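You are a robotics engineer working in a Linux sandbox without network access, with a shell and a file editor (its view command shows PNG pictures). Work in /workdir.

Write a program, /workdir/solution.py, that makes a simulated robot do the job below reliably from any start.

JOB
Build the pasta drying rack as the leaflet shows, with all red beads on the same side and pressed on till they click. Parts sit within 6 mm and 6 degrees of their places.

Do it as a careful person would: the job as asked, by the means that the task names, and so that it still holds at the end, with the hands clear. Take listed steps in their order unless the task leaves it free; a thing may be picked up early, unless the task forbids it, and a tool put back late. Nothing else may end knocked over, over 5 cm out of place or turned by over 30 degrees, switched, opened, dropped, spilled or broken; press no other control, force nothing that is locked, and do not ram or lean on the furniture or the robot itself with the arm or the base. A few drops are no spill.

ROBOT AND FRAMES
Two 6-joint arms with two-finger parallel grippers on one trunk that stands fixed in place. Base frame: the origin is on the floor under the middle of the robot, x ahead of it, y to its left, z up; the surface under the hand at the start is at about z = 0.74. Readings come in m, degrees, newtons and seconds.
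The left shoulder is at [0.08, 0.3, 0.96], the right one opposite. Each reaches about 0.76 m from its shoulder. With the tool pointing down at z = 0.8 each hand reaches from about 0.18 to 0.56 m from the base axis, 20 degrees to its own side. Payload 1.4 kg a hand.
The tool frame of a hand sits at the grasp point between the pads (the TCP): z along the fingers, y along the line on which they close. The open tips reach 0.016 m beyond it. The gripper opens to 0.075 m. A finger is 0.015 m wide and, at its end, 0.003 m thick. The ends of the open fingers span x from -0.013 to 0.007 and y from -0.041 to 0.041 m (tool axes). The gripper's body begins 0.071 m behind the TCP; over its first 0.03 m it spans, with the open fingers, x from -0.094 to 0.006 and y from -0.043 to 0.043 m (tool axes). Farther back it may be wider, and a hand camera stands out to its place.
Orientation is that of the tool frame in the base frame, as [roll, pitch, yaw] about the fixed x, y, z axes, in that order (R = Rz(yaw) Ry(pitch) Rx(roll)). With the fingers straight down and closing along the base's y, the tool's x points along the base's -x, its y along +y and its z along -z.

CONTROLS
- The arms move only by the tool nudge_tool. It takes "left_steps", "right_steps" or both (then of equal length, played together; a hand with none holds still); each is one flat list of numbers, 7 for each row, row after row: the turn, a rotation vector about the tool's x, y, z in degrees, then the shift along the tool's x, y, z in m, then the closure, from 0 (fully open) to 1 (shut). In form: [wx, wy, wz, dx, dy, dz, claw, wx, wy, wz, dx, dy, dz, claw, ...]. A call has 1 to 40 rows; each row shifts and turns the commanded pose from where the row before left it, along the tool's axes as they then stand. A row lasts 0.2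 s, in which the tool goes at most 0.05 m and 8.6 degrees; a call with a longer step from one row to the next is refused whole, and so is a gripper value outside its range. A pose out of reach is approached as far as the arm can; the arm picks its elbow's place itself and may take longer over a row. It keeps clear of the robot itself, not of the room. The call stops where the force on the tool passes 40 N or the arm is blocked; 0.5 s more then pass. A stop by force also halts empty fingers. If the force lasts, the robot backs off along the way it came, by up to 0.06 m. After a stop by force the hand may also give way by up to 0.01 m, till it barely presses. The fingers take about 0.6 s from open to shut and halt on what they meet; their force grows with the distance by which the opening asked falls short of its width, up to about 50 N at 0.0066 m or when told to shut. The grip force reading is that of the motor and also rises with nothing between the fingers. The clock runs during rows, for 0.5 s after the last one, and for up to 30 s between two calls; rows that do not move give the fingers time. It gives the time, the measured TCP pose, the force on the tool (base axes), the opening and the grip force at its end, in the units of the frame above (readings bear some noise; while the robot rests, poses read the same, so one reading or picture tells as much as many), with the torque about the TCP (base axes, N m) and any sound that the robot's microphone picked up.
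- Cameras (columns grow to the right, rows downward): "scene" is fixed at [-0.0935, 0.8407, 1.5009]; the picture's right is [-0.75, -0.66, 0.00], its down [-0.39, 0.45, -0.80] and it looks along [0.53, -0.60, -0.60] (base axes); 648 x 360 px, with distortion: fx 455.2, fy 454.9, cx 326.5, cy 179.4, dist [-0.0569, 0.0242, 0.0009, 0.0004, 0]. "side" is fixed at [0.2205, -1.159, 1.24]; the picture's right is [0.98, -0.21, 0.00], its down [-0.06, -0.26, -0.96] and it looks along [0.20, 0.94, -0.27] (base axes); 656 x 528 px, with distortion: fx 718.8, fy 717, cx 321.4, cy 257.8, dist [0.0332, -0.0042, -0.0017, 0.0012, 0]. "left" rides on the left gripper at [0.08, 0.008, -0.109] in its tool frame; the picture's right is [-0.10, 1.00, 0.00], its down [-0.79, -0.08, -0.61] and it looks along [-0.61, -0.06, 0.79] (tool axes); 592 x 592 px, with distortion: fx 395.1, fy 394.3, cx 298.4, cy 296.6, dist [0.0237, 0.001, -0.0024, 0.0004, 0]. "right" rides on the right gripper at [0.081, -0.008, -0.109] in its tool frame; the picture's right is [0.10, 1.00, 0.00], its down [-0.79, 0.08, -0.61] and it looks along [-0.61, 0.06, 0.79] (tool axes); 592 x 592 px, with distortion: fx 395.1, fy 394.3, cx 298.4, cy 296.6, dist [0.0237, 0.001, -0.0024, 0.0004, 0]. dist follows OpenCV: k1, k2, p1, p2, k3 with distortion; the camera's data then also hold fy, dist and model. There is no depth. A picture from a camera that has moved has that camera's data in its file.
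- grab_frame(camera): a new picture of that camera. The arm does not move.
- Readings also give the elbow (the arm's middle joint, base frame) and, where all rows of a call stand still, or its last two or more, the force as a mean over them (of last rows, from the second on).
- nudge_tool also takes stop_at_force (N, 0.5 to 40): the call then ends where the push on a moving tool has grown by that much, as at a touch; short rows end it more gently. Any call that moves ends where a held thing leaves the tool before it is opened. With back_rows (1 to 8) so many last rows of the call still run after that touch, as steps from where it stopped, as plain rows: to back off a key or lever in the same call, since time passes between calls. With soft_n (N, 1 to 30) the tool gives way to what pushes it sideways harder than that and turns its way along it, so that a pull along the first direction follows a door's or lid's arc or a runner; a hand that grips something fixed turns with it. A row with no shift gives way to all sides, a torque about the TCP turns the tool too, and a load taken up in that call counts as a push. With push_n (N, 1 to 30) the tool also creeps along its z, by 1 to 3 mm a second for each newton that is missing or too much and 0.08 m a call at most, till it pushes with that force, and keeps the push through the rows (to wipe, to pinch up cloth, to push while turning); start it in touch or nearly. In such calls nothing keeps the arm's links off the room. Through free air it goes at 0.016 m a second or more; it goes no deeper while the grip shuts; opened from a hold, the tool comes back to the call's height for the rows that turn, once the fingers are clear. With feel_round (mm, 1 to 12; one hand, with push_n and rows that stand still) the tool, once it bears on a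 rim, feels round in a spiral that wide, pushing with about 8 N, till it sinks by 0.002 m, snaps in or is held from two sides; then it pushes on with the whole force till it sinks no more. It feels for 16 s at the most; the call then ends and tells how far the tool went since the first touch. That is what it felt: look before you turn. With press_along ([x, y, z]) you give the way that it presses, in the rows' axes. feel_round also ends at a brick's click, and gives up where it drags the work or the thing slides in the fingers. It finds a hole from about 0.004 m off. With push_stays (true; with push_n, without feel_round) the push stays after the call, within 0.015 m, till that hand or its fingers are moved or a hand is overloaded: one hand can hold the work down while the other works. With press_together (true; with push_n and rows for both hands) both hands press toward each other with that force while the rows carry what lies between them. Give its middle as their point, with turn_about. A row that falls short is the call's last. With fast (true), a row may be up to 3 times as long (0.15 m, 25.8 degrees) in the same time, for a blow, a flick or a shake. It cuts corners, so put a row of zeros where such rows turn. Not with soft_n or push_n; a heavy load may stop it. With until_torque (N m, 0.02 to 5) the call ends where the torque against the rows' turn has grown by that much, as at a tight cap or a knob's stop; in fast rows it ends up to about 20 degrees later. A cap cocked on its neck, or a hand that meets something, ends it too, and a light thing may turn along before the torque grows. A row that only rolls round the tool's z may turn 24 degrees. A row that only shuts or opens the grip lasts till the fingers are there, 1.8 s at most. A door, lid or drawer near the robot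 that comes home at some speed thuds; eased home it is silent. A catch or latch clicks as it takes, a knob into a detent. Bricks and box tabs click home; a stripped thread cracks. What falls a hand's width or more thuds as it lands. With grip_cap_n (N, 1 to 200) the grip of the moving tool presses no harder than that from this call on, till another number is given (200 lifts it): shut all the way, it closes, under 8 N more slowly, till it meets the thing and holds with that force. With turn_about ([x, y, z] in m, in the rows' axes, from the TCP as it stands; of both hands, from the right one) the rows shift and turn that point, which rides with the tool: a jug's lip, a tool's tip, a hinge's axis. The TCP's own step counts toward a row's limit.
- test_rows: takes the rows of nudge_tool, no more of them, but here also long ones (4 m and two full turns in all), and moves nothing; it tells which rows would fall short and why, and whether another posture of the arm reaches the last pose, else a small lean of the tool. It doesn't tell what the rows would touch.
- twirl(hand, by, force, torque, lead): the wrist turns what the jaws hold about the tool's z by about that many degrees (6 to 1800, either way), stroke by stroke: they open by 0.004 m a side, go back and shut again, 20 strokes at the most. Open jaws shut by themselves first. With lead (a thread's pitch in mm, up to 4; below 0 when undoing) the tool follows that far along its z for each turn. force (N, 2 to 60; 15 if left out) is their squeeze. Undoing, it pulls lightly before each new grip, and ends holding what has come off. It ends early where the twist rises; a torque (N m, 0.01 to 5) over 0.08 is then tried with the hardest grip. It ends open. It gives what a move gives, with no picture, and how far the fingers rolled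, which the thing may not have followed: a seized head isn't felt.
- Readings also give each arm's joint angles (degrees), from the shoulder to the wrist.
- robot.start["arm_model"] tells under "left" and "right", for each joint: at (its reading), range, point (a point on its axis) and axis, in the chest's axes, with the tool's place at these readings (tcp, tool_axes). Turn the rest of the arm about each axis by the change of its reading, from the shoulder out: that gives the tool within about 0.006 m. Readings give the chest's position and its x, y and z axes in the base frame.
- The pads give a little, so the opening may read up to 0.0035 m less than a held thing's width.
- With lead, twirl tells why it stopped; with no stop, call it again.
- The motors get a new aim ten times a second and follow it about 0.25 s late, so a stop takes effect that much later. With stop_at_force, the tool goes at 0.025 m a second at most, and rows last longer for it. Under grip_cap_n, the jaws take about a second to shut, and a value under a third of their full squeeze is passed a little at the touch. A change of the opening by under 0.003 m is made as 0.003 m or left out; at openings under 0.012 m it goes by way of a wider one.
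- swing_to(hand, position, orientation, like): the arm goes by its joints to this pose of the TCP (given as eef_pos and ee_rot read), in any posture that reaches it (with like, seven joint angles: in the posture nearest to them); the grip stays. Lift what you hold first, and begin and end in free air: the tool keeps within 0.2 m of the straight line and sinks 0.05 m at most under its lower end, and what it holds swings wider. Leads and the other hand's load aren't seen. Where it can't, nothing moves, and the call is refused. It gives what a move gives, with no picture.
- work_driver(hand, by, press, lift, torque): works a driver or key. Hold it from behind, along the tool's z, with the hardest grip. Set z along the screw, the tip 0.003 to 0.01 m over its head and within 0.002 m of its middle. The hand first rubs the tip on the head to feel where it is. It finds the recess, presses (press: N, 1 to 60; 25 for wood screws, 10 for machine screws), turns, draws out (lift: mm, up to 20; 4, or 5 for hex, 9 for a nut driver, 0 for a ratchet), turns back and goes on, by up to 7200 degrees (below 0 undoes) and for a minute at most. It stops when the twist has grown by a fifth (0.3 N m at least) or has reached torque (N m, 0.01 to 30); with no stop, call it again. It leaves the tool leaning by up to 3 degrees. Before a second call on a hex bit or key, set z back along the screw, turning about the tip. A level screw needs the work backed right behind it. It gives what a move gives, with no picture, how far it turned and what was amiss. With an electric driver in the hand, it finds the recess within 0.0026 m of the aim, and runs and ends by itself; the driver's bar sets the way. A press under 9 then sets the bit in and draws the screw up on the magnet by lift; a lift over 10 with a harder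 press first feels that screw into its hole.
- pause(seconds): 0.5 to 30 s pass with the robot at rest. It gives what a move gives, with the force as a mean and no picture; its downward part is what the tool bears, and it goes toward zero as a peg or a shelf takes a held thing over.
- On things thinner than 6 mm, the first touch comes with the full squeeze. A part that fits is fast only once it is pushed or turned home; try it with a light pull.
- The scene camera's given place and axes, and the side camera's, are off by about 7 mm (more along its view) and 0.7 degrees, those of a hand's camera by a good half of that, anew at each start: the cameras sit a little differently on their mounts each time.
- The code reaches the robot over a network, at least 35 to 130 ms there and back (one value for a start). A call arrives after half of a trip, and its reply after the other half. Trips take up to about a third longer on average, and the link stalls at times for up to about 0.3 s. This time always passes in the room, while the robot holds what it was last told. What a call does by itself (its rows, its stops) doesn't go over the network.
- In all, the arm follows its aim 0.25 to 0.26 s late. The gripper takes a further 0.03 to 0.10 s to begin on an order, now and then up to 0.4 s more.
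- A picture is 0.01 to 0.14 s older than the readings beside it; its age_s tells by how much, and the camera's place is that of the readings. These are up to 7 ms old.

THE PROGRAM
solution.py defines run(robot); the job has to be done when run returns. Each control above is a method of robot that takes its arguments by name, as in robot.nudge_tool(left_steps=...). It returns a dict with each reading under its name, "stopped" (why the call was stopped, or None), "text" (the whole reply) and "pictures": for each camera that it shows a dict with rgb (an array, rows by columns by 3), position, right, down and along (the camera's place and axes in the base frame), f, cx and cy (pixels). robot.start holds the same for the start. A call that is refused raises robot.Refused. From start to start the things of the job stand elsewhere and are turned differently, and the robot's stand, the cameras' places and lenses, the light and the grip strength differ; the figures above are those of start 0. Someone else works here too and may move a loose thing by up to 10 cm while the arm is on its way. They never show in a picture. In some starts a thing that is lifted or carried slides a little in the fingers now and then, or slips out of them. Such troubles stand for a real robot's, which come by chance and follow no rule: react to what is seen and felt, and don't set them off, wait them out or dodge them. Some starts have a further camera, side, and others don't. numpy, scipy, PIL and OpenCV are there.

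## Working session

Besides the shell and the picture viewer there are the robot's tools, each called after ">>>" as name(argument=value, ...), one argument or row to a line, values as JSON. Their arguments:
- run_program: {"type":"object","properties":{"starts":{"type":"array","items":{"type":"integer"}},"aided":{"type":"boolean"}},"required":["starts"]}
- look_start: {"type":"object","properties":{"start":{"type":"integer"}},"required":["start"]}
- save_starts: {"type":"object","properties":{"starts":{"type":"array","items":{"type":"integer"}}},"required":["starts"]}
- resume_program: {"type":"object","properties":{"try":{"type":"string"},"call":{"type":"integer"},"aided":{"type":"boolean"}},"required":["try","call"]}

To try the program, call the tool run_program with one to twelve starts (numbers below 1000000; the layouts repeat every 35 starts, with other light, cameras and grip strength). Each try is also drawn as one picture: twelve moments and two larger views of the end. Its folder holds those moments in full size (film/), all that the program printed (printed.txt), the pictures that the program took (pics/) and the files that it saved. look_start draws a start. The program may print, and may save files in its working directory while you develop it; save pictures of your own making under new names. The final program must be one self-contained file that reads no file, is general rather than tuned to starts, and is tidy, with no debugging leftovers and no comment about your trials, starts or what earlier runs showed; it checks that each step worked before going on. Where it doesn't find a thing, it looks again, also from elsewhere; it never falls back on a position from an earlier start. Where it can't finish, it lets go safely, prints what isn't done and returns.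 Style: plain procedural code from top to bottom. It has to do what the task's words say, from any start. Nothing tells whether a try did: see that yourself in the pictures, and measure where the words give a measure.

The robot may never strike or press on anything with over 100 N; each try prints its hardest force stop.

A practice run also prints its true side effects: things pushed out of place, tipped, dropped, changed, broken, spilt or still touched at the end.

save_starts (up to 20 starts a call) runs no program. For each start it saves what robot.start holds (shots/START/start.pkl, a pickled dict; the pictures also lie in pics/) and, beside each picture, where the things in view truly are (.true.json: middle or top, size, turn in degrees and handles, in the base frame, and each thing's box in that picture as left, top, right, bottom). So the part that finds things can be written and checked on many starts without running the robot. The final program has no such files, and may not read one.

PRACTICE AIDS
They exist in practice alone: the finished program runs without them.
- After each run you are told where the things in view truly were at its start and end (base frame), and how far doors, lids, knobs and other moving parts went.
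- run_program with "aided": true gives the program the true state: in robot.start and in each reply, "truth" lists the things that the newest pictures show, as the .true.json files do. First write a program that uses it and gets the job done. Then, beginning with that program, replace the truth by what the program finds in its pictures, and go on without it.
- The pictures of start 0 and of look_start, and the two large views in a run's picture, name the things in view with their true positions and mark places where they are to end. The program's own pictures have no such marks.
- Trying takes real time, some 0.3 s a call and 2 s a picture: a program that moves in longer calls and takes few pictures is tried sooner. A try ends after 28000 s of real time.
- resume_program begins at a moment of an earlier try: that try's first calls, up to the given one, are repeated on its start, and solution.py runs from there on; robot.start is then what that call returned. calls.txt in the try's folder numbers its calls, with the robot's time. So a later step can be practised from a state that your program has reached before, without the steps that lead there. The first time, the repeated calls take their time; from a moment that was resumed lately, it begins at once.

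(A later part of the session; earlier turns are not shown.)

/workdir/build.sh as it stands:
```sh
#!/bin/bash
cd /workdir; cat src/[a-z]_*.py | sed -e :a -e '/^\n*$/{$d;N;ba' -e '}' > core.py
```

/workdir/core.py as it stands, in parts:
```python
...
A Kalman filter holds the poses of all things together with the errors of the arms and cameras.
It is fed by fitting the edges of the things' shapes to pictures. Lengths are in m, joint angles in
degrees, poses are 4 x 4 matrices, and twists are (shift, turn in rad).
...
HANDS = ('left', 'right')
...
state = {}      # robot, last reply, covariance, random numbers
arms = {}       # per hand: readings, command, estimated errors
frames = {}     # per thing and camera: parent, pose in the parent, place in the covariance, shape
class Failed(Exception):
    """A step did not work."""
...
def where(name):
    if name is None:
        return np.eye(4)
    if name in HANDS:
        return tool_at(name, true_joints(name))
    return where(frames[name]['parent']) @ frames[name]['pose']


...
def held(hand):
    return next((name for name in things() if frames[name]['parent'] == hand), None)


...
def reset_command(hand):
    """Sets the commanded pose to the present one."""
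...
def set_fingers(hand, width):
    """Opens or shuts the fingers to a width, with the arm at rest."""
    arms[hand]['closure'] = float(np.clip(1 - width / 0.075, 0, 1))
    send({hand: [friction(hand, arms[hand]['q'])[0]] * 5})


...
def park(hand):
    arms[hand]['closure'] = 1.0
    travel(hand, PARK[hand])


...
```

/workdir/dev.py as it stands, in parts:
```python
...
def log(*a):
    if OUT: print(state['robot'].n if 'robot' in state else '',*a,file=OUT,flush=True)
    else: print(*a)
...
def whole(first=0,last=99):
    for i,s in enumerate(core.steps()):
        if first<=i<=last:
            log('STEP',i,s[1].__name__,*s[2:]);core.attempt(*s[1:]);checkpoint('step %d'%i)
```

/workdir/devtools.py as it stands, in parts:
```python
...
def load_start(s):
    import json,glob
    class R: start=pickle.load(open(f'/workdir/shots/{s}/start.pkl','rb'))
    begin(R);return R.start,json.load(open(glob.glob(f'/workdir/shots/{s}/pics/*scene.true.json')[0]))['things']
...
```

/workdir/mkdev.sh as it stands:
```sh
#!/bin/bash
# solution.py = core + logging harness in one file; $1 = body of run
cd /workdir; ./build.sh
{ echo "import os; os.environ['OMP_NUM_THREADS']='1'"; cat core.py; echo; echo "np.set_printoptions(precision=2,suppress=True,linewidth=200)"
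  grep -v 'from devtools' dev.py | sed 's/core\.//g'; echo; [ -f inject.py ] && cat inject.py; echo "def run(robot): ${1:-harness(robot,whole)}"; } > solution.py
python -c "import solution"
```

>>> resume_program(
  try="044_start135",
  call=159,
  aided=true,
)

```text
start 135: the program ran to its end; ended at 706 s after 133 calls; force stops 0; side effects: none; picture: runs/045_start135/film.png
truly, at the start (base frame, m): pasta rack foot middle [0.502, -0.191, 0.766], turned -41.0 degrees; flour tray middle [0.767, 0.169, 0.749], turned 41.0 degrees; rack upright middle [0.584, 0.053, 0.867], turned -123.0 degrees; rack upright middle [0.549, 0.0, 0.867], turned -123.0 degrees; drying rod middle [0.334, -0.395, 0.763], turned -136.0 degrees; drying rod middle [0.305, -0.423, 0.763], turned -136.0 degrees; drying rod middle [0.276, -0.45, 0.763], turned -136.0 degrees; drying rod middle [0.247, -0.478, 0.763], turned -136.0 degrees; drying rod middle [0.218, -0.505, 0.763], turned -136.0 degrees; drying rod middle [0.189, -0.533, 0.763], turned -136.0 degrees; end bead middle [0.398, -0.018, 0.757], turned 137.0 degrees; end bead middle [0.361, -0.057, 0.757], turned 137.0 degrees; end bead middle [0.324, -0.097, 0.757], turned 137.0 degrees; end bead middle [0.287, -0.136, 0.757], turned 137.0 degrees; end bead middle [0.251, -0.176, 0.757], turned 137.0 degrees; end bead middle [0.215, -0.216, 0.757], turned -42.0 degrees
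truly, at the end (base frame, m): pasta rack foot middle [0.519, -0.205, 0.766], turned -99.0 degrees; flour tray middle [0.518, -0.203, 0.767], turned 81.0 degrees; rack upright middle [0.536, -0.101, 0.873], turned -99.0 degrees; rack upright middle [0.503, -0.308, 0.873], turned -99.0 degrees; drying rod middle [0.334, -0.395, 0.763], turned -136.0 degrees; drying rod middle [0.305, -0.423, 0.763], turned -136.0 degrees; drying rod middle [0.276, -0.45, 0.763], turned -136.0 degrees; drying rod middle [0.247, -0.478, 0.763], turned -136.0 degrees; drying rod middle [0.218, -0.505, 0.763], turned -136.0 degrees; drying rod middle [0.189, -0.533, 0.763], turned -136.0 degrees; end bead middle [0.398, -0.018, 0.757], turned 137.0 degrees; end bead middle [0.361, -0.057, 0.757], turned 137.0 degrees; end bead middle [0.324, -0.097, 0.757], turned 137.0 degrees; end bead middle [0.287, -0.136, 0.757], turned 137.0 degrees; end bead middle [0.251, -0.176, 0.757], turned 137.0 degrees; grooved strip middle [0.306, -0.117, 0.744], turned -133.0 degrees
```

```bash
cd /workdir; cut -c1-130 runs/045_start135/out.txt | head -90; ./mkdev.sh "harness(robot,lambda:whole(4,4),'044_start131/ck_113.pkl')"
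```

```text
159 replay dq [ 0.01  0.01  0.   -0.02 -0.02 -0.  ] [-0.01 -0.   -0.    0.03 -0.01  0.04]
159 STEP 4 place_tray 3.5 3.5 4 4.5
161   wide tray 1 0.53 0.8
161   look l tray:0.82/123 d1.7/0.3
161 choose 4 0
161 choose 12.29 15
165   look l tray:0.81/134 d1.4/0.0
167   wide tray 1 0.44 0.83
167   look l tray:0.84/125 d2.8/0.2
169   wide tray 1 0.5 0.86
169   look l tray:0.83/112 d1.2/0.7
170   width 0.0022
174   look l tray:0.84/133 d2.5/1.3
174 choose 5 0
174 choose 9.42 58
177   look l tray:0.83/133 d0.4/0.1
179   look l tray:0.86/125 d0.4/0.0
182   wide tray 1 0.62 0.77
182   look l tray:0.79/114 d2.0/0.7
184   width 0.0019
188   look l tray:0.82/134 d2.5/0.9
188 choose 5.66 52
190   look l tray:0.52/164 d0.1/0.1
192   look l tray:0.65/165 d0.5/0.1
195   look l tray:0.69/162 d0.1/0.1
196   width 0.0019
198   look l tray:0.90/129 d1.1/0.4
198 choose 2.64 1
198 tilt 24
202   look l tray:0.74/129 d0.2/0.1
204   look l foot:0.73/190 d0.1/0.1
204   look l tray:0.66/129 d0.1/0.0
204   40 [-2.9 13.4 36.3 -0.9  0.6 -0.1]
210   look l foot:0.59/188 d0.0/0.0
210   look l tray:0.67/129 d0.1/0.0
210   10 [-0.8 16.  34.9  0.1  0.1 -0. ]
214   look l foot:0.74/180 d0.1/0.1
214   look l tray:0.61/129 d0.0/0.0
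214   2 [-0.5  2.1  6.3 -0.2  0.2 -0.1]
217   look l foot:0.76/172 d0.1/0.0
217   look l tray:0.61/129 d0.0/0.0
217   -2 [ 0.3  1.   1.5 -0.1  0.   0.1]
224   look lr foot:0.82/440,0.68/421 d0.4/0.0
224   look lr tray:0.00/0,0.00/0 d3.6/0.2
224 tray [ 3.5  0.4 -0.1 -0.2 -0.   0.1]
224 choose 1.58 1148
232   look r foot:0.81/242 d0.5/0.0
232   look r tray:0.00/0 d0.3/0.1
234   look r foot:0.69/216 d0.2/0.0
234   look r tray:0.00/0 d0.3/0.0
236   look r foot:0.73/148 d0.2/0.0
236   look r tray:0.00/0 d0.0/0.0
237   width 0.0022
239   wide tray 1 0.0 0.61
239   look r tray:0.61/130 d3.6/1.3
239 choose 0.13 4
239 tilt 0
241   wide tray 1 0.52 0.73
241   look r tray:0.72/140 d0.2/0.5
243   look r foot:0.91/73 d0.0/0.0
243   look r tray:0.45/138 d0.0/0.0
243   40 [-0.7 -3.6 42.9 -0.6 -0.1  0.2]
245   look r foot:0.90/79 d0.0/0.0
245   wide tray 4 0.44 0.73
245   look r tray:0.73/132 d9.1/3.1
245   10 [ 8.4 -1.9 41.9 -2.8  1.1  1. ]
251   look r foot:0.86/93 d0.2/0.1
251   look r tray:0.71/142 d0.3/0.2
251   2 [ 1.5  0.5 10.6  0.3  0.2  0.3]
254   look r foot:0.70/115 d0.1/0.0
254   look r tray:0.72/143 d0.1/0.2
254   -2 [ 1.4 -0.2  3.3  0.1  0.6 -0.1]
262   look lr foot:0.80/337,0.62/472 d0.2/0.1
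262   look lr tray:0.00/0,0.00/0 d6.9/1.3
262 tray [-6.8  1.6 -0.2  0.4  0.  -1.2]
262 choose 1.22 1135
264   look r foot:0.90/198 d0.3/0.0
264   wide tray 4 0.44 0.72
264   look r tray:0.00/0 d3.4/0.7
266   look r foot:0.74/138 d0.1/0.0
266   look r tray:0.00/0 d0.3/0.1
268   look r foot:0.90/68 d0.1/0.0
268   look r tray:0.00/0 d0.1/0.1
269   width 0.0022
271   look r tray:0.55/142 d0.3/0.4
271 choose 0.14 4
271 tilt 0
275   wide tray 1 0.5 0.7
275   look r tray:0.71/142 d0.7/0.6
277   look r foot:0.92/68 d0.1/0.0
```

>>> resume_program(
  try="044_start131",
  call=113,
  aided=true,
)

```text
start 131: the program ran to its end; ended at 355 s after 46 calls; force stops 0; side effects: none; picture: runs/046_start131/film.png
truly, at the start (base frame, m): pasta rack foot middle [0.535, 0.07, 0.766], turned -99.0 degrees; flour tray middle [0.455, 0.516, 0.749], turned 112.0 degrees; rack upright middle [0.558, 0.335, 0.867], turned -99.0 degrees; rack upright middle [0.548, 0.272, 0.867], turned -99.0 degrees; drying rod middle [0.528, -0.192, 0.763], turned -71.0 degrees; drying rod middle [0.542, -0.23, 0.763], turned -71.0 degrees; drying rod middle [0.555, -0.268, 0.763], turned -71.0 degrees; drying rod middle [0.568, -0.306, 0.763], turned -71.0 degrees; drying rod middle [0.581, -0.343, 0.763], turned -71.0 degrees; drying rod middle [0.594, -0.381, 0.763], turned -71.0 degrees; end bead middle [0.354, 0.197, 0.757], turned -179.0 degrees; end bead middle [0.355, 0.143, 0.757], turned -179.0 degrees; end bead middle [0.357, 0.089, 0.757], turned -179.0 degrees; end bead middle [0.358, 0.035, 0.757], turned -179.0 degrees; end bead middle [0.359, -0.019, 0.757], turned -179.0 degrees; end bead middle [0.362, -0.073, 0.757], turned 2.0 degrees
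truly, at the end (base frame, m): pasta rack foot middle [0.555, 0.062, 0.766], turned -93.0 degrees; flour tray middle [0.555, 0.062, 0.767], turned -93.0 degrees; rack upright middle [0.55, -0.043, 0.873], turned -92.0 degrees; rack upright middle [0.56, 0.167, 0.873], turned -93.0 degrees; drying rod middle [0.528, -0.192, 0.763], turned -71.0 degrees; drying rod middle [0.542, -0.23, 0.763], turned -71.0 degrees; drying rod middle [0.555, -0.268, 0.763], turned -71.0 degrees; drying rod middle [0.568, -0.306, 0.763], turned -71.0 degrees; drying rod middle [0.581, -0.343, 0.763], turned -71.0 degrees; drying rod middle [0.594, -0.381, 0.763], turned -71.0 degrees; end bead middle [0.354, 0.197, 0.757], turned -179.0 degrees; end bead middle [0.355, 0.143, 0.757], turned -179.0 degrees; end bead middle [0.357, 0.089, 0.757], turned -179.0 degrees; end bead middle [0.358, 0.035, 0.757], turned -179.0 degrees; end bead middle [0.359, -0.019, 0.757], turned -179.0 degrees; end bead middle [0.362, -0.073, 0.757], turned 2.0 degrees
```

```bash
cd /workdir; cut -c1-130 runs/046_start131/out.txt | head -24; tail -8 runs/045_start135/out.txt; grep -n "CK step" runs/044_start56/out.txt | awk -F: '{printf $2" | "}'; cat src/p_beads.py
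```

```text
113 replay dq [ 0.02 -0.02 -0.    0.04 -0.01  0.  ] [ 0.02 -0.01 -0.02  0.06 -0.02  0.01]
113 STEP 4 place_tray 3.5 3.5 4 4.5
115   look l tray:0.84/144 d0.9/0.1
115 choose 0.8 655
117   look l tray:0.62/170 d0.7/0.1
119   look l tray:0.03/167 d0.0/0.0
119 TROUBLE the tray is not seen where it should be
119 CK trouble t=255 cpu=3
125 guess tray 0.66 [0.45 0.52 0.74]
125 guess tray 0.66 [0.45 0.52 0.74]
125 guess tray 0.66 [0.45 0.52 0.74]
125 guess tray 0.66 [0.45 0.52 0.74]
125 guess tray 0.85 [0.38 0.53 0.74]
126   look l tray:0.85/92 d0.2/0.1
126 choose 0.73 735
128   look l tray:0.59/160 d0.5/0.0
130   look l tray:0.59/167 d0.1/0.1
132   look l tray:0.54/157 d0.1/0.0
133   width 0.0024
135   look l tray:0.64/132 d1.3/1.3
135 choose 0.16 4
135 tilt 0
140   wide tray 1 0.0 0.53
140   look l tray:0.61/132 d0.6/0.4
283   look r foot:0.83/117 d0.1/0.0
283   look r tray:0.60/144 d0.1/0.1
283   -2 [-1.1 -1.   2.1 -0.   0.1 -0.2]
292   look lr foot:0.65/342,0.71/390 d0.1/0.1
292   look lr tray:0.00/0,0.00/0 d1.6/0.5
292 tray [-1.3 -1.  -0.2  0.1 -0.1  0.4]
292 CK step 4 t=706 cpu=95
292 CK end t=706 cpu=95
15 CK step 0 t=52 cpu=9 | 28 CK step 1 t=83 cpu=19 | 71 CK step 2 t=171 cpu=27 | 113 CK step 3 t=253 cpu=38 | 148 CK step 4 t=360 cpu=60 | 210 CK step 5 t=532 cpu=84 | 278 CK step 6 t=689 cpu=107 | 341 CK step 7 t=835 cpu=131 | 400 CK step 8 t=975 cpu=155 | 465 CK step 9 t=1149 cpu=182 | 517 CK step 10 t=1258 cpu=199 | 592 CK step 11 t=1409 cpu=223 | 657 CK step 12 t=1569 cpu=244 | 722 CK step 13 t=1736 cpu=266 | 772 CK step 14 t=1856 cpu=281 | 821 CK step 15 t=1974 cpu=294 | 871 CK step 16 t=2090 cpu=304 | 877 CK step 17 t=2121 cpu=312 | 880 CK step 18 t=2149 cpu=314 | 882 CK step 19 t=2158 cpu=315 | # ----------------------------------------------------------------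 the beads

MOUTH = shift(BEAD_HALF * MM, 0, 0)
BEAD_DEPTH = 12         # how far a bead goes onto its rod


def press_cost(hand, T, way):
    """How ill an arm presses this way with its tool at T: by how far it gives, and how near its limits it is commanded."""
    q = joints_for(hand, T)[0]
    command = tool_at(hand, q + screws(links(hand, q)).T @ np.r_[way, np.cross(T[:3, 3], way)] * 22 / STIFFNESS)
    return length((command - T)[:3, 3]) * 20 + 2 * math.exp(-max(joints_for(hand, command)[1], -20) / 5)


def bead_place(rod, depth=BEAD_DEPTH):
    """The bead's pose so many mm onto a rod."""
    return where(rod) @ TIP @ rot_z(180) @ shift((depth - BEAD_HALF) * MM, 0, 0)


def capping(rod, grip):
    """Options for the left hand's spin about a rod, with a bead in this grip."""
    for spin in range(-30, 151, 10):
        poses = [bead_place(rod, depth) @ rot_x(spin) @ grip for depth in (4, -40)]
        yield press_cost('left', poses[0], -where(rod)[:3, 0]), 'left', poses, spin


def take_bead(rod):
    options, loose = [], [name for name in BEADS if frames[name]['parent'] not in RODS]
    for pitch, lean in itertools.product(range(10, 51, 5), (0, 8, 16)):
        sin, cos, depth = math.sin(pitch * DEG), math.cos(pitch * DEG), 6.3 - lean / 10      # the tips clear the rails
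        grip = rot_x(lean) @ shift((3 - 16 * sin) * MM, 0, (16 * cos + 7 * sin - depth) * MM) @ rot_y(180 - pitch)
        for name, slope, (cost, hand, poses, _) in itertools.product(loose, (20, 55), capping(rod, grip)):
            back = shift(*grip[:3, :3].T @ [-math.cos(slope * DEG), 0, math.sin(slope * DEG)] * 0.06)
            poses = [where(name) @ grip, where(name) @ grip @ back, raised(where(name), 0.015) @ grip] + poses
            options.append((cost + lean / 25 - where(name)[1, 3], hand, poses, (name, grip, back)))
    name, grip, back = choose(options, 0.033, ['strip'])
    approach('left', name, grip, 0.033, spread([0.9, 1, 0.9], [2, 2, 1.5]), back)
    pinch('left', name, 0.023)
    clasp('left', name, grip, False)
    slide('left', raised(where('left'), 0.015), 0.004)
    watch(['left'], name)
    return name


def press_on(rod):
    """Presses bead and rod together in short pushes of growing force, till the bead clicks. The soft joints
    give the force: each arm is commanded as far beyond its place as that force would bend it."""
    axis, start = where(rod)[:3, 0], {hand: tool_at(hand, arms[hand]['q'], True) for hand in HANDS}
    outward = {'left': axis, 'right': -axis}
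    ends = {hand: (inverse(where(hand)) @ where(rod) @ end)[:3, 3] for hand, end in zip(HANDS, (TIP, np.eye(4)))}

    def closer():
        return sum(outward[hand] @ (start[hand] - tool_at(hand, arms[hand]['q'], True))[:3, 3] for hand in HANDS)

    def command(hand, force):
        arms[hand]['load'] = ends[hand], outward[hand] * force
        return friction(hand, joints_for(hand, shift(*-outward[hand] * closer() / 2) @ start[hand], True)[0])[0]

    def press(forces):
        try:
            send({hand: [command(hand, force) for force in forces] for hand in HANDS}, fast=True)
        finally:
            for hand in HANDS:
                bear(hand, None)

    state['heard'] = ''
    press(np.linspace(0, 7, 8))
    for force in range(12, 34, 3):
        try:
            press([8, 10, force, force, 10, 7, 7])
        except Failed:
            break
        if clicked() or closer() > 0.04:
            break
    log('press', clicked(), force, round(closer() / MM), *[(where(rod)[:3, :3].T @ (tool_at(hand, arms[hand]['q'], True) - start[hand])[:3, 3] / MM).round(1) for hand in HANDS])
    press(np.linspace(4, 0, 5))
    return clicked()


def clicked():
    return 'click' in state['heard'] or 'snap' in state['heard']


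def check_bead(name, rod, pushed):
    loosen(name, 0.1 + 0.2 * pushed)
    shaken(0.3 + 0.7 * pushed)
    watch(HANDS[::-1], name, rod, *UPRIGHTS)


def hold_head(rod):
    """Takes the head of a rod in the rack, as nearly in line as the arm allows."""
    T = rod_place(frames[rod]['hole'], min(depth_of(rod), HOME - 4))
    options = [(press_cost('right', T @ grip, T[:3, 0]), 'right', [T @ grip, T @ grip @ BACK, T @ shift(-0.045, 0, 0) @ grip], grip)
               for grip in head_grips()]
    approach('right', rod, choose(options, 0.032, [rod]), 0.032, spread([1.5, 0.8, 1.5], [1.5, 3, 1.5]))
    pinch('right', rod, 0.023)


def cap_rod(index):
    """Presses a bead onto a rod's tip, while the other hand holds the rod's head against it."""
    rod = rod_in(index)
    if index or in_hand(BEADS):
        push_rods_home()
    name = in_hand(BEADS) or take_bead(rod)
    spin = choose(capping(rod, inverse(frames[name]['pose'])), 0.033)

    def bead_at(depth):
        return bead_place(rod, depth) @ rot_x(spin)

    go('left', holding(name, bead_at(-35)), [holding(name, bead_at(0))])
    hold_head(rod)
    check_bead(name, rod, 1)
    arms['left']['way out'] = holding(name, bead_at(-35))
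    enter('left', name, MOUTH, lambda: bead_at(BEAD_HALF), lambda pushed: check_bead(name, rod, pushed))
    if not press_on(rod):
        raise Failed('the %s does not click' % name)
    let_go('left', name, rod, 0.033, shift(*where(rod)[:3, 0] * 0.04) @ where('left'))
    put(name, rod, inverse(where(rod)) @ bead_place(rod), spread([1, 0.3, 0.3], [0, 0.5, 0.5]))
    set_fingers('right', 0.032)
    for hand in HANDS:
        withdraw(hand)


def fit_bead(index):
    """Caps a rod with a bead, and looks whether both sit where they belong."""
    rod = rod_in(index)
    if not bead_on(rod):
        cap_rod(index)
    check_bead(bead_on(rod), rod, 1)
    log('bead', miss_of(bead_on(rod), bead_place(rod)).round(1), miss_of(rod, rod_place(index)).round(1))
    if length(miss_of(bead_on(rod), bead_place(rod))[:3]) > 6 or depth_of(rod) < HOME - 12:
        raise Failed('the %s does not sit at the crossbar' % bead_on(rod))
```

```bash
cd /workdir; python - <<'E'
import pickle,numpy as np
plan={101:('upright',0,.8),102:('upright',1,.35),106:('upright',1,.9),107:('tray',0,.9),108:('tray',1,.5),109:('tray',2,.6),
      110:('rod',0,.9),112:('rod',1,.4),113:('rod',1,1.),114:('bead',0,1.),115:('bead',1,.4),117:('bead',1,1.)}
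D={}
for s,p in plan.items():
    st=pickle.load(open(f'shots/{s}/start.pkl','rb'))
    D[round(float(st['pictures']['left']['f']),1),round(float(st['pictures']['scene']['f']),1)]=p
assert len(D)==12
open('inject_drop.py','w').write('PLAN='+repr(D)+'''
_glide=glide;SEEN={'n':0,'done':False}
def glide(hand,path):
    kind,k,share=SEEN['plan'];name=held(hand)
    if name and name.startswith(kind) and 'taken from' in frames[name] and not SEEN['done']:
        SEEN['n']+=1
        if SEEN['n']==k+1:
            SEEN['done']=True;_glide(hand,path[:max(1,int(len(path)*share))]);log('INJECT',name,where(name)[:3,3])
            set_fingers(hand,arms[hand]['width']+.006);set_fingers(hand,0);reset_command(hand)
            raise Failed('the arm was stopped: injected')
    _glide(hand,path)
def test():
    P=state['robot'].start['pictures'];SEEN['plan']=PLAN[round(float(P['left']['f']),1),round(float(P['scene']['f']),1)];log('PLAN',SEEN['plan'])
    whole(0,{'upright':3,'tray':4}.get(SEEN['plan'][0],3))
    if SEEN['plan'][0] in('rod','bead'): whole(5,5)
    if SEEN['plan'][0]=='bead': whole(11,11)
    for h in HANDS: park(h)
''')
E
cp inject_drop.py inject.py; ./mkdev.sh "harness(robot,test)"; rm inject.py
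```

```text
Traceback (most recent call last):
  File "<stdin>", line 8, in <module>
AssertionError
cp: cannot stat 'inject_drop.py': No such file or directory
rm: cannot remove 'inject.py': No such file or directory
```

>>> run_program(
  starts=[101,102,106,107,108,109,110,112,113,114,115,117],
  aided=true,
)

```text
start 101: the program crashed; ended at 0 s after 0 calls; force stops 0; side effects: none; picture: runs/047_start101/film.png
truly, at the start (base frame, m): pasta rack foot middle [0.628, -0.017, 0.766], turned -96.0 degrees; flour tray middle [0.728, 0.496, 0.749], turned 70.0 degrees; rack upright middle [0.628, 0.274, 0.867], turned -77.0 degrees; rack upright middle [0.642, 0.211, 0.867], turned -77.0 degrees; drying rod middle [0.566, -0.249, 0.763], turned -81.0 degrees; drying rod middle [0.572, -0.289, 0.763], turned -81.0 degrees; drying rod middle [0.579, -0.328, 0.763], turned -81.0 degrees; drying rod middle [0.585, -0.368, 0.763], turned -81.0 degrees; drying rod middle [0.591, -0.407, 0.763], turned -81.0 degrees; drying rod middle [0.597, -0.447, 0.763], turned -81.0 degrees; end bead middle [0.475, 0.134, 0.757], turned 178.0 degrees; end bead middle [0.473, 0.08, 0.757], turned 178.0 degrees; end bead middle [0.472, 0.026, 0.757], turned 178.0 degrees; end bead middle [0.471, -0.028, 0.757], turned 178.0 degrees; end bead middle [0.47, -0.082, 0.757], turned 178.0 degrees; end bead middle [0.47, -0.136, 0.757], turned -1.0 degrees
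truly, at the end (base frame, m): pasta rack foot middle [0.628, -0.017, 0.766], turned -96.0 degrees; flour tray middle [0.728, 0.496, 0.749], turned 70.0 degrees; rack upright middle [0.628, 0.274, 0.867], turned -77.0 degrees; rack upright middle [0.642, 0.211, 0.867], turned -77.0 degrees; drying rod middle [0.566, -0.249, 0.763], turned -81.0 degrees; drying rod middle [0.572, -0.289, 0.763], turned -81.0 degrees; drying rod middle [0.579, -0.328, 0.763], turned -81.0 degrees; drying rod middle [0.585, -0.368, 0.763], turned -81.0 degrees; drying rod middle [0.591, -0.407, 0.763], turned -81.0 degrees; drying rod middle [0.597, -0.447, 0.763], turned -81.0 degrees; end bead middle [0.475, 0.134, 0.757], turned 178.0 degrees; end bead middle [0.473, 0.08, 0.757], turned 178.0 degrees; end bead middle [0.472, 0.026, 0.757], turned 178.0 degrees; end bead middle [0.471, -0.028, 0.757], turned 178.0 degrees; end bead middle [0.47, -0.082, 0.757], turned 178.0 degrees; end bead middle [0.47, -0.136, 0.757], turned -1.0 degrees
Traceback (most recent call last):
  File "solution.py", line 2472, in run
    def run(robot): harness(robot,test)
                                  ^^^^
NameError: name 'test' is not defined

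start 102: the program crashed; ended at 0 s after 0 calls; force stops 0; side effects: none; picture: runs/047_start102/film.png
truly, at the start (base frame, m): pasta rack foot middle [0.508, 0.037, 0.766], turned 99.0 degrees; flour tray middle [0.639, 0.446, 0.749], turned 179.0 degrees; rack upright middle [0.541, 0.304, 0.867], turned -84.0 degrees; rack upright middle [0.548, 0.24, 0.867], turned -84.0 degrees; drying rod middle [0.5, -0.167, 0.763], turned -104.0 degrees; drying rod middle [0.49, -0.206, 0.763], turned -104.0 degrees; drying rod middle [0.48, -0.245, 0.763], turned -104.0 degrees; drying rod middle [0.471, -0.284, 0.763], turned -104.0 degrees; drying rod middle [0.461, -0.322, 0.763], turned -104.0 degrees; drying rod middle [0.451, -0.361, 0.763], turned -104.0 degrees; end bead middle [0.312, 0.184, 0.757], turned -168.0 degrees; end bead middle [0.324, 0.131, 0.757], turned -168.0 degrees; end bead middle [0.336, 0.079, 0.757], turned -168.0 degrees; end bead middle [0.347, 0.026, 0.757], turned -168.0 degrees; end bead middle [0.359, -0.027, 0.757], turned -168.0 degrees; end bead middle [0.372, -0.079, 0.757], turned 13.0 degrees
truly, at the end (base frame, m): pasta rack foot middle [0.508, 0.037, 0.766], turned 99.0 degrees; flour tray middle [0.639, 0.446, 0.749], turned 179.0 degrees; rack upright middle [0.541, 0.304, 0.867], turned -84.0 degrees; rack upright middle [0.548, 0.24, 0.867], turned -84.0 degrees; drying rod middle [0.5, -0.167, 0.763], turned -104.0 degrees; drying rod middle [0.49, -0.206, 0.763], turned -104.0 degrees; drying rod middle [0.48, -0.245, 0.763], turned -104.0 degrees; drying rod middle [0.471, -0.284, 0.763], turned -104.0 degrees; drying rod middle [0.461, -0.322, 0.763], turned -104.0 degrees; drying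 rod middle [0.451, -0.361, 0.763], turned -104.0 degrees; end bead middle [0.312, 0.184, 0.757], turned -168.0 degrees; end bead middle [0.324, 0.131, 0.757], turned -168.0 degrees; end bead middle [0.336, 0.079, 0.757], turned -168.0 degrees; end bead middle [0.347, 0.026, 0.757], turned -168.0 degrees; end bead middle [0.359, -0.027, 0.757], turned -168.0 degrees; end bead middle [0.372, -0.079, 0.757], turned 13.0 degrees
Traceback (most recent call last):
  File "solution.py", line 2472, in run
    def run(robot): harness(robot,test)
                                  ^^^^
NameError: name 'test' is not defined

start 106: the program crashed; ended at 0 s after 0 calls; force stops 0; side effects: none; picture: runs/047_start106/film.png
truly, at the start (base frame, m): pasta rack foot middle [0.58, -0.013, 0.766], turned 87.0 degrees; flour tray middle [0.499, 0.494, 0.749], turned -41.0 degrees; rack upright middle [0.514, 0.3, 0.867], turned -103.0 degrees; rack upright middle [0.5, 0.238, 0.867], turned -103.0 degrees; drying rod middle [0.549, -0.216, 0.763], turned -102.0 degrees; drying rod middle [0.54, -0.255, 0.763], turned -102.0 degrees; drying rod middle [0.532, -0.294, 0.763], turned -102.0 degrees; drying rod middle [0.523, -0.333, 0.763], turned -102.0 degrees; drying rod middle [0.515, -0.372, 0.763], turned -102.0 degrees; drying rod middle [0.507, -0.411, 0.763], turned -102.0 degrees; end bead middle [0.403, 0.133, 0.757], turned 171.0 degrees; end bead middle [0.395, 0.08, 0.757], turned 171.0 degrees; end bead middle [0.386, 0.026, 0.757], turned 171.0 degrees; end bead middle [0.378, -0.027, 0.757], turned 171.0 degrees; end bead middle [0.37, -0.08, 0.757], turned 171.0 degrees; end bead middle [0.363, -0.134, 0.757], turned -8.0 degrees
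truly, at the end (base frame, m): pasta rack foot middle [0.58, -0.013, 0.766], turned 87.0 degrees; flour tray middle [0.499, 0.494, 0.749], turned -41.0 degrees; rack upright middle [0.514, 0.3, 0.867], turned -103.0 degrees; rack upright middle [0.5, 0.238, 0.867], turned -103.0 degrees; drying rod middle [0.549, -0.216, 0.763], turned -102.0 degrees; drying rod middle [0.54, -0.255, 0.763], turned -102.0 degrees; drying rod middle [0.532, -0.294, 0.763], turned -102.0 degrees; drying rod middle [0.523, -0.333, 0.763], turned -102.0 degrees; drying rod middle [0.515, -0.372, 0.763], turned -102.0 degrees; drying rod middle [0.507, -0.411, 0.763], turned -102.0 degrees; end bead middle [0.403, 0.133, 0.757], turned 171.0 degrees; end bead middle [0.395, 0.08, 0.757], turned 171.0 degrees; end bead middle [0.386, 0.026, 0.757], turned 171.0 degrees; end bead middle [0.378, -0.027, 0.757], turned 171.0 degrees; end bead middle [0.37, -0.08, 0.757], turned 171.0 degrees; end bead middle [0.363, -0.134, 0.757], turned -8.0 degrees
Traceback (most recent call last):
  File "solution.py", line 2472, in run
    def run(robot): harness(robot,test)
                                  ^^^^
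NameError: name 'test' is not defined

start 107: the program crashed; ended at 0 s after 0 calls; force stops 0; side effects: none; picture: runs/047_start107/film.png
truly, at the start (base frame, m): pasta rack foot middle [0.584, 0.116, 0.766], turned -105.0 degrees; flour tray middle [0.559, 0.541, 0.749], turned 29.0 degrees; rack upright middle [0.55, 0.377, 0.867], turned -90.0 degrees; rack upright middle [0.55, 0.313, 0.867], turned -90.0 degrees; drying rod middle [0.497, -0.147, 0.763], turned -73.0 degrees; drying rod middle [0.508, -0.186, 0.763], turned -73.0 degrees; drying rod middle [0.52, -0.224, 0.763], turned -73.0 degrees; drying rod middle [0.531, -0.262, 0.763], turned -73.0 degrees; drying rod middle [0.543, -0.301, 0.763], turned -73.0 degrees; drying rod middle [0.555, -0.339, 0.763], turned -73.0 degrees; end bead middle [0.39, 0.213, 0.757], turned 176.0 degrees; end bead middle [0.387, 0.159, 0.757], turned 176.0 degrees; end bead middle [0.384, 0.105, 0.757], turned 176.0 degrees; end bead middle [0.381, 0.052, 0.757], turned 176.0 degrees; end bead middle [0.377, -0.002, 0.757], turned 176.0 degrees; end bead middle [0.375, -0.056, 0.757], turned -3.0 degrees
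truly, at the end (base frame, m): pasta rack foot middle [0.584, 0.116, 0.766], turned -105.0 degrees; flour tray middle [0.559, 0.541, 0.749], turned 29.0 degrees; rack upright middle [0.55, 0.377, 0.867], turned -90.0 degrees; rack upright middle [0.55, 0.313, 0.867], turned -90.0 degrees; drying rod middle [0.497, -0.147, 0.763], turned -73.0 degrees; drying rod middle [0.508, -0.186, 0.763], turned -73.0 degrees; drying rod middle [0.52, -0.224, 0.763], turned -73.0 degrees; drying rod middle [0.531, -0.262, 0.763], turned -73.0 degrees; drying rod middle [0.543, -0.301, 0.763], turned -73.0 degrees; drying rod middle [0.555, -0.339, 0.763], turned -73.0 degrees; end bead middle [0.39, 0.213, 0.757], turned 176.0 degrees; end bead middle [0.387, 0.159, 0.757], turned 176.0 degrees; end bead middle [0.384, 0.105, 0.757], turned 176.0 degrees; end bead middle [0.381, 0.052, 0.757], turned 176.0 degrees; end bead middle [0.377, -0.002, 0.757], turned 176.0 degrees; end bead middle [0.375, -0.056, 0.757], turned -3.0 degrees
Traceback (most recent call last):
  File "solution.py", line 2472, in run
    def run(robot): harness(robot,test)
                                  ^^^^
NameError: name 'test' is not defined

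start 108: the program crashed; ended at 0 s after 0 calls; force stops 0; side effects: none; picture: runs/047_start108/film.png
truly, at the start (base frame, m): pasta rack foot middle [0.563, 0.044, 0.766], turned -96.0 degrees; flour tray middle [0.511, 0.496, 0.749], turned 32.0 degrees; rack upright middle [0.565, 0.327, 0.867], turned -60.0 degrees; rack upright middle [0.597, 0.272, 0.867], turned -60.0 degrees; drying rod middle [0.498, -0.193, 0.763], turned -91.0 degrees; drying rod middle [0.497, -0.233, 0.763], turned -91.0 degrees; drying rod middle [0.496, -0.273, 0.763], turned -91.0 degrees; drying rod middle [0.495, -0.313, 0.763], turned -91.0 degrees; drying rod middle [0.495, -0.353, 0.763], turned -91.0 degrees; drying rod middle [0.494, -0.393, 0.763], turned -91.0 degrees; end bead middle [0.412, 0.268, 0.757], turned 172.0 degrees; end bead middle [0.405, 0.214, 0.757], turned 172.0 degrees; end bead middle [0.398, 0.161, 0.757], turned 172.0 degrees; end bead middle [0.391, 0.107, 0.757], turned 172.0 degrees; end bead middle [0.384, 0.054, 0.757], turned 172.0 degrees; end bead middle [0.378, 0.0, 0.757], turned -7.0 degrees
truly, at the end (base frame, m): pasta rack foot middle [0.563, 0.044, 0.766], turned -96.0 degrees; flour tray middle [0.511, 0.496, 0.749], turned 32.0 degrees; rack upright middle [0.565, 0.327, 0.867], turned -60.0 degrees; rack upright middle [0.597, 0.272, 0.867], turned -60.0 degrees; drying rod middle [0.498, -0.193, 0.763], turned -91.0 degrees; drying rod middle [0.497, -0.233, 0.763], turned -91.0 degrees; drying rod middle [0.496, -0.273, 0.763], turned -91.0 degrees; drying rod middle [0.495, -0.313, 0.763], turned -91.0 degrees; drying rod middle [0.495, -0.353, 0.763], turned -91.0 degrees; drying rod middle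 [0.494, -0.393, 0.763], turned -91.0 degrees; end bead middle [0.412, 0.268, 0.757], turned 172.0 degrees; end bead middle [0.405, 0.214, 0.757], turned 172.0 degrees; end bead middle [0.398, 0.161, 0.757], turned 172.0 degrees; end bead middle [0.391, 0.107, 0.757], turned 172.0 degrees; end bead middle [0.384, 0.054, 0.757], turned 172.0 degrees; end bead middle [0.378, 0.0, 0.757], turned -7.0 degrees
Traceback (most recent call last):
  File "solution.py", line 2472, in run
    def run(robot): harness(robot,test)
                                  ^^^^
NameError: name 'test' is not defined

start 109: the program crashed; ended at 0 s after 0 calls; force stops 0; side effects: none; picture: runs/047_start109/film.png
truly, at the start (base frame, m): pasta rack foot middle [0.517, 0.115, 0.766], turned -109.0 degrees; flour tray middle [0.442, 0.553, 0.749], turned 145.0 degrees; rack upright middle [0.478, 0.393, 0.867], turned -89.0 degrees; rack upright middle [0.48, 0.329, 0.867], turned -89.0 degrees; drying rod middle [0.528, -0.139, 0.763], turned -92.0 degrees; drying rod middle [0.527, -0.179, 0.763], turned -92.0 degrees; drying rod middle [0.525, -0.219, 0.763], turned -92.0 degrees; drying rod middle [0.524, -0.259, 0.763], turned -92.0 degrees; drying rod middle [0.522, -0.299, 0.763], turned -92.0 degrees; drying rod middle [0.52, -0.339, 0.763], turned -92.0 degrees; end bead middle [0.33, 0.241, 0.757], turned 176.0 degrees; end bead middle [0.327, 0.187, 0.757], turned 176.0 degrees; end bead middle [0.323, 0.133, 0.757], turned 176.0 degrees; end bead middle [0.319, 0.079, 0.757], turned 176.0 degrees; end bead middle [0.316, 0.026, 0.757], turned 176.0 degrees; end bead middle [0.314, -0.028, 0.757], turned -3.0 degrees
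truly, at the end (base frame, m): pasta rack foot middle [0.517, 0.115, 0.766], turned -109.0 degrees; flour tray middle [0.442, 0.553, 0.749], turned 145.0 degrees; rack upright middle [0.478, 0.393, 0.867], turned -89.0 degrees; rack upright middle [0.48, 0.329, 0.867], turned -89.0 degrees; drying rod middle [0.528, -0.139, 0.763], turned -92.0 degrees; drying rod middle [0.527, -0.179, 0.763], turned -92.0 degrees; drying rod middle [0.525, -0.219, 0.763], turned -92.0 degrees; drying rod middle [0.524, -0.259, 0.763], turned -92.0 degrees; drying rod middle [0.522, -0.299, 0.763], turned -92.0 degrees; drying rod middle [0.52, -0.339, 0.763], turned -92.0 degrees; end bead middle [0.33, 0.241, 0.757], turned 176.0 degrees; end bead middle [0.327, 0.187, 0.757], turned 176.0 degrees; end bead middle [0.323, 0.133, 0.757], turned 176.0 degrees; end bead middle [0.319, 0.079, 0.757], turned 176.0 degrees; end bead middle [0.316, 0.026, 0.757], turned 176.0 degrees; end bead middle [0.314, -0.028, 0.757], turned -3.0 degrees
Traceback (most recent call last):
  File "solution.py", line 2472, in run
    def run(robot): harness(robot,test)
                                  ^^^^
NameError: name 'test' is not defined

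start 110: the program crashed; ended at 0 s after 0 calls; force stops 0; side effects: none; picture: runs/047_start110/film.png
truly, at the start (base frame, m): pasta rack foot middle [0.573, 0.106, 0.766], turned -63.0 degrees; flour tray middle [0.622, 0.549, 0.749], turned 2.0 degrees; rack upright middle [0.523, 0.394, 0.867], turned -83.0 degrees; rack upright middle [0.532, 0.331, 0.867], turned -83.0 degrees; drying rod middle [0.552, -0.126, 0.763], turned -106.0 degrees; drying rod middle [0.541, -0.164, 0.763], turned -106.0 degrees; drying rod middle [0.53, -0.203, 0.763], turned -106.0 degrees; drying rod middle [0.518, -0.241, 0.763], turned -106.0 degrees; drying rod middle [0.507, -0.28, 0.763], turned -106.0 degrees; drying rod middle [0.496, -0.318, 0.763], turned -106.0 degrees; end bead middle [0.402, 0.255, 0.757], turned 177.0 degrees; end bead middle [0.399, 0.201, 0.757], turned 177.0 degrees; end bead middle [0.396, 0.147, 0.757], turned 177.0 degrees; end bead middle [0.393, 0.093, 0.757], turned 177.0 degrees; end bead middle [0.391, 0.039, 0.757], turned 177.0 degrees; end bead middle [0.389, -0.014, 0.757], turned -2.0 degrees
truly, at the end (base frame, m): pasta rack foot middle [0.573, 0.106, 0.766], turned -63.0 degrees; flour tray middle [0.622, 0.549, 0.749], turned 2.0 degrees; rack upright middle [0.523, 0.394, 0.867], turned -83.0 degrees; rack upright middle [0.532, 0.331, 0.867], turned -83.0 degrees; drying rod middle [0.552, -0.126, 0.763], turned -106.0 degrees; drying rod middle [0.541, -0.164, 0.763], turned -106.0 degrees; drying rod middle [0.53, -0.203, 0.763], turned -106.0 degrees; drying rod middle [0.518, -0.241, 0.763], turned -106.0 degrees; drying rod middle [0.507, -0.28, 0.763], turned -106.0 degrees; drying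 rod middle [0.496, -0.318, 0.763], turned -106.0 degrees; end bead middle [0.402, 0.255, 0.757], turned 177.0 degrees; end bead middle [0.399, 0.201, 0.757], turned 177.0 degrees; end bead middle [0.396, 0.147, 0.757], turned 177.0 degrees; end bead middle [0.393, 0.093, 0.757], turned 177.0 degrees; end bead middle [0.391, 0.039, 0.757], turned 177.0 degrees; end bead middle [0.389, -0.014, 0.757], turned -2.0 degrees
Traceback (most recent call last):
  File "solution.py", line 2472, in run
    def run(robot): harness(robot,test)
                                  ^^^^
NameError: name 'test' is not defined

start 112: the program crashed; ended at 0 s after 0 calls; force stops 0; side effects: none; picture: runs/047_start112/film.png
truly, at the start (base frame, m): pasta rack foot middle [0.602, 0.061, 0.766], turned -176.0 degrees; flour tray middle [0.524, 0.589, 0.749], turned -14.0 degrees; rack upright middle [0.57, 0.392, 0.867], turned -72.0 degrees; rack upright middle [0.59, 0.331, 0.867], turned -72.0 degrees; drying rod middle [0.531, -0.117, 0.763], turned -112.0 degrees; drying rod middle [0.516, -0.154, 0.763], turned -112.0 degrees; drying rod middle [0.5, -0.191, 0.763], turned -112.0 degrees; drying rod middle [0.485, -0.228, 0.763], turned -112.0 degrees; drying rod middle [0.47, -0.265, 0.763], turned -112.0 degrees; drying rod middle [0.455, -0.302, 0.763], turned -112.0 degrees; end bead middle [0.378, 0.304, 0.757], turned -177.0 degrees; end bead middle [0.382, 0.251, 0.757], turned -177.0 degrees; end bead middle [0.386, 0.197, 0.757], turned -177.0 degrees; end bead middle [0.389, 0.143, 0.757], turned -177.0 degrees; end bead middle [0.393, 0.089, 0.757], turned -177.0 degrees; end bead middle [0.398, 0.035, 0.757], turned 4.0 degrees
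truly, at the end (base frame, m): pasta rack foot middle [0.602, 0.061, 0.766], turned -176.0 degrees; flour tray middle [0.524, 0.589, 0.749], turned -14.0 degrees; rack upright middle [0.57, 0.392, 0.867], turned -72.0 degrees; rack upright middle [0.59, 0.331, 0.867], turned -72.0 degrees; drying rod middle [0.531, -0.117, 0.763], turned -112.0 degrees; drying rod middle [0.516, -0.154, 0.763], turned -112.0 degrees; drying rod middle [0.5, -0.191, 0.763], turned -112.0 degrees; drying rod middle [0.485, -0.228, 0.763], turned -112.0 degrees; drying rod middle [0.47, -0.265, 0.763], turned -112.0 degrees; drying rod middle [0.455, -0.302, 0.763], turned -112.0 degrees; end bead middle [0.378, 0.304, 0.757], turned -177.0 degrees; end bead middle [0.382, 0.251, 0.757], turned -177.0 degrees; end bead middle [0.386, 0.197, 0.757], turned -177.0 degrees; end bead middle [0.389, 0.143, 0.757], turned -177.0 degrees; end bead middle [0.393, 0.089, 0.757], turned -177.0 degrees; end bead middle [0.398, 0.035, 0.757], turned 4.0 degrees
Traceback (most recent call last):
  File "solution.py", line 2472, in run
    def run(robot): harness(robot,test)
                                  ^^^^
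NameError: name 'test' is not defined

start 113: the program crashed; ended at 0 s after 0 calls; force stops 0; side effects: none; picture: runs/047_start113/film.png
truly, at the start (base frame, m): pasta rack foot middle [0.666, 0.017, 0.766], turned -81.0 degrees; flour tray middle [0.555, 0.446, 0.749], turned -178.0 degrees; rack upright middle [0.635, 0.293, 0.867], turned -84.0 degrees; rack upright middle [0.642, 0.229, 0.867], turned -84.0 degrees; drying rod middle [0.534, -0.212, 0.763], turned -78.0 degrees; drying rod middle [0.543, -0.251, 0.763], turned -78.0 degrees; drying rod middle [0.552, -0.29, 0.763], turned -78.0 degrees; drying rod middle [0.56, -0.329, 0.763], turned -78.0 degrees; drying rod middle [0.569, -0.368, 0.763], turned -78.0 degrees; drying rod middle [0.577, -0.408, 0.763], turned -78.0 degrees; end bead middle [0.464, 0.155, 0.757], turned -172.0 degrees; end bead middle [0.472, 0.101, 0.757], turned -172.0 degrees; end bead middle [0.48, 0.048, 0.757], turned -172.0 degrees; end bead middle [0.488, -0.005, 0.757], turned -172.0 degrees; end bead middle [0.496, -0.059, 0.757], turned -172.0 degrees; end bead middle [0.505, -0.112, 0.757], turned 9.0 degrees
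truly, at the end (base frame, m): pasta rack foot middle [0.666, 0.017, 0.766], turned -81.0 degrees; flour tray middle [0.555, 0.446, 0.749], turned -178.0 degrees; rack upright middle [0.635, 0.293, 0.867], turned -84.0 degrees; rack upright middle [0.642, 0.229, 0.867], turned -84.0 degrees; drying rod middle [0.534, -0.212, 0.763], turned -78.0 degrees; drying rod middle [0.543, -0.251, 0.763], turned -78.0 degrees; drying rod middle [0.552, -0.29, 0.763], turned -78.0 degrees; drying rod middle [0.56, -0.329, 0.763], turned -78.0 degrees; drying rod middle [0.569, -0.368, 0.763], turned -78.0 degrees; drying rod middle [0.577, -0.408, 0.763], turned -78.0 degrees; end bead middle [0.464, 0.155, 0.757], turned -172.0 degrees; end bead middle [0.472, 0.101, 0.757], turned -172.0 degrees; end bead middle [0.48, 0.048, 0.757], turned -172.0 degrees; end bead middle [0.488, -0.005, 0.757], turned -172.0 degrees; end bead middle [0.496, -0.059, 0.757], turned -172.0 degrees; end bead middle [0.505, -0.112, 0.757], turned 9.0 degrees
Traceback (most recent call last):
  File "solution.py", line 2472, in run
    def run(robot): harness(robot,test)
                                  ^^^^
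NameError: name 'test' is not defined

start 114: the program crashed; ended at 0 s after 0 calls; force stops 0; side effects: none; picture: runs/047_start114/film.png
truly, at the start (base frame, m): pasta rack foot middle [0.506, 0.1, 0.766], turned -106.0 degrees; flour tray middle [0.482, 0.593, 0.749], turned 41.0 degrees; rack upright middle [0.457, 0.375, 0.867], turned -68.0 degrees; rack upright middle [0.481, 0.316, 0.867], turned -68.0 degrees; drying rod middle [0.354, -0.095, 0.763], turned -88.0 degrees; drying rod middle [0.355, -0.135, 0.763], turned -88.0 degrees; drying rod middle [0.356, -0.175, 0.763], turned -88.0 degrees; drying rod middle [0.358, -0.215, 0.763], turned -88.0 degrees; drying rod middle [0.359, -0.255, 0.763], turned -88.0 degrees; drying rod middle [0.36, -0.295, 0.763], turned -88.0 degrees; end bead middle [0.261, 0.277, 0.757], turned -178.0 degrees; end bead middle [0.263, 0.223, 0.757], turned -178.0 degrees; end bead middle [0.265, 0.169, 0.757], turned -178.0 degrees; end bead middle [0.268, 0.115, 0.757], turned -178.0 degrees; end bead middle [0.27, 0.061, 0.757], turned -178.0 degrees; end bead middle [0.274, 0.007, 0.757], turned 3.0 degrees
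truly, at the end (base frame, m): pasta rack foot middle [0.506, 0.1, 0.766], turned -106.0 degrees; flour tray middle [0.482, 0.593, 0.749], turned 41.0 degrees; rack upright middle [0.457, 0.375, 0.867], turned -68.0 degrees; rack upright middle [0.481, 0.316, 0.867], turned -68.0 degrees; drying rod middle [0.354, -0.095, 0.763], turned -88.0 degrees; drying rod middle [0.355, -0.135, 0.763], turned -88.0 degrees; drying rod middle [0.356, -0.175, 0.763], turned -88.0 degrees; drying rod middle [0.358, -0.215, 0.763], turned -88.0 degrees; drying rod middle [0.359, -0.255, 0.763], turned -88.0 degrees; drying rod middle [0.36, -0.295, 0.763], turned -88.0 degrees; end bead middle [0.261, 0.277, 0.757], turned -178.0 degrees; end bead middle [0.263, 0.223, 0.757], turned -178.0 degrees; end bead middle [0.265, 0.169, 0.757], turned -178.0 degrees; end bead middle [0.268, 0.115, 0.757], turned -178.0 degrees; end bead middle [0.27, 0.061, 0.757], turned -178.0 degrees; end bead middle [0.274, 0.007, 0.757], turned 3.0 degrees
Traceback (most recent call last):
  File "solution.py", line 2472, in run
    def run(robot): harness(robot,test)
                                  ^^^^
NameError: name 'test' is not defined

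start 115: the program crashed; ended at 0 s after 0 calls; force stops 0; side effects: none; picture: runs/047_start115/film.png
truly, at the start (base frame, m): pasta rack foot middle [0.505, 0.139, 0.766], turned -81.0 degrees; flour tray middle [0.609, 0.61, 0.749], turned -92.0 degrees; rack upright middle [0.536, 0.419, 0.867], turned -94.0 degrees; rack upright middle [0.531, 0.355, 0.867], turned -94.0 degrees; drying rod middle [0.537, -0.1, 0.763], turned -92.0 degrees; drying rod middle [0.536, -0.14, 0.763], turned -92.0 degrees; drying rod middle [0.535, -0.18, 0.763], turned -92.0 degrees; drying rod middle [0.534, -0.22, 0.763], turned -92.0 degrees; drying rod middle [0.532, -0.26, 0.763], turned -92.0 degrees; drying rod middle [0.531, -0.3, 0.763], turned -92.0 degrees; end bead middle [0.33, 0.294, 0.757], turned -180.0 degrees; end bead middle [0.331, 0.24, 0.757], turned -180.0 degrees; end bead middle [0.332, 0.186, 0.757], turned -180.0 degrees; end bead middle [0.332, 0.132, 0.757], turned -180.0 degrees; end bead middle [0.333, 0.078, 0.757], turned -180.0 degrees; end bead middle [0.335, 0.024, 0.757], turned 1.0 degrees
truly, at the end (base frame, m): pasta rack foot middle [0.505, 0.139, 0.766], turned -81.0 degrees; flour tray middle [0.609, 0.61, 0.749], turned -92.0 degrees; rack upright middle [0.536, 0.419, 0.867], turned -94.0 degrees; rack upright middle [0.531, 0.355, 0.867], turned -94.0 degrees; drying rod middle [0.537, -0.1, 0.763], turned -92.0 degrees; drying rod middle [0.536, -0.14, 0.763], turned -92.0 degrees; drying rod middle [0.535, -0.18, 0.763], turned -92.0 degrees; drying rod middle [0.534, -0.22, 0.763], turned -92.0 degrees; drying rod middle [0.532, -0.26, 0.763], turned -92.0 degrees; drying rod middle [0.531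, -0.3, 0.763], turned -92.0 degrees; end bead middle [0.33, 0.294, 0.757], turned -180.0 degrees; end bead middle [0.331, 0.24, 0.757], turned -180.0 degrees; end bead middle [0.332, 0.186, 0.757], turned -180.0 degrees; end bead middle [0.332, 0.132, 0.757], turned -180.0 degrees; end bead middle [0.333, 0.078, 0.757], turned -180.0 degrees; end bead middle [0.335, 0.024, 0.757], turned 1.0 degrees
Traceback (most recent call last):
  File "solution.py", line 2472, in run
    def run(robot): harness(robot,test)
                                  ^^^^
NameError: name 'test' is not defined

start 117: the program crashed; ended at 0 s after 0 calls; force stops 0; side effects: none; picture: runs/047_start117/film.png
truly, at the start (base frame, m): pasta rack foot middle [0.477, -0.072, 0.766], turned -97.0 degrees; flour tray middle [0.405, 0.401, 0.749], turned -34.0 degrees; rack upright middle [0.481, 0.217, 0.867], turned -80.0 degrees; rack upright middle [0.493, 0.154, 0.867], turned -80.0 degrees; drying rod middle [0.429, -0.289, 0.763], turned -84.0 degrees; drying rod middle [0.433, -0.329, 0.763], turned -84.0 degrees; drying rod middle [0.438, -0.368, 0.763], turned -84.0 degrees; drying rod middle [0.442, -0.408, 0.763], turned -84.0 degrees; drying rod middle [0.446, -0.448, 0.763], turned -84.0 degrees; drying rod middle [0.451, -0.488, 0.763], turned -84.0 degrees; end bead middle [0.294, 0.171, 0.757], turned -177.0 degrees; end bead middle [0.298, 0.118, 0.757], turned -177.0 degrees; end bead middle [0.301, 0.064, 0.757], turned -177.0 degrees; end bead middle [0.305, 0.01, 0.757], turned -177.0 degrees; end bead middle [0.309, -0.044, 0.757], turned -177.0 degrees; end bead middle [0.313, -0.098, 0.757], turned 4.0 degrees
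truly, at the end (base frame, m): pasta rack foot middle [0.477, -0.072, 0.766], turned -97.0 degrees; flour tray middle [0.405, 0.401, 0.749], turned -34.0 degrees; rack upright middle [0.481, 0.217, 0.867], turned -80.0 degrees; rack upright middle [0.493, 0.154, 0.867], turned -80.0 degrees; drying rod middle [0.429, -0.289, 0.763], turned -84.0 degrees; drying rod middle [0.433, -0.329, 0.763], turned -84.0 degrees; drying rod middle [0.438, -0.368, 0.763], turned -84.0 degrees; drying rod middle [0.442, -0.408, 0.763], turned -84.0 degrees; drying rod middle [0.446, -0.448, 0.763], turned -84.0 degrees; drying rod middle [0.451, -0.488, 0.763], turned -84.0 degrees; end bead middle [0.294, 0.171, 0.757], turned -177.0 degrees; end bead middle [0.298, 0.118, 0.757], turned -177.0 degrees; end bead middle [0.301, 0.064, 0.757], turned -177.0 degrees; end bead middle [0.305, 0.01, 0.757], turned -177.0 degrees; end bead middle [0.309, -0.044, 0.757], turned -177.0 degrees; end bead middle [0.313, -0.098, 0.757], turned 4.0 degrees
Traceback (most recent call last):
  File "solution.py", line 2472, in run
    def run(robot): harness(robot,test)
                                  ^^^^
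NameError: name 'test' is not defined
```

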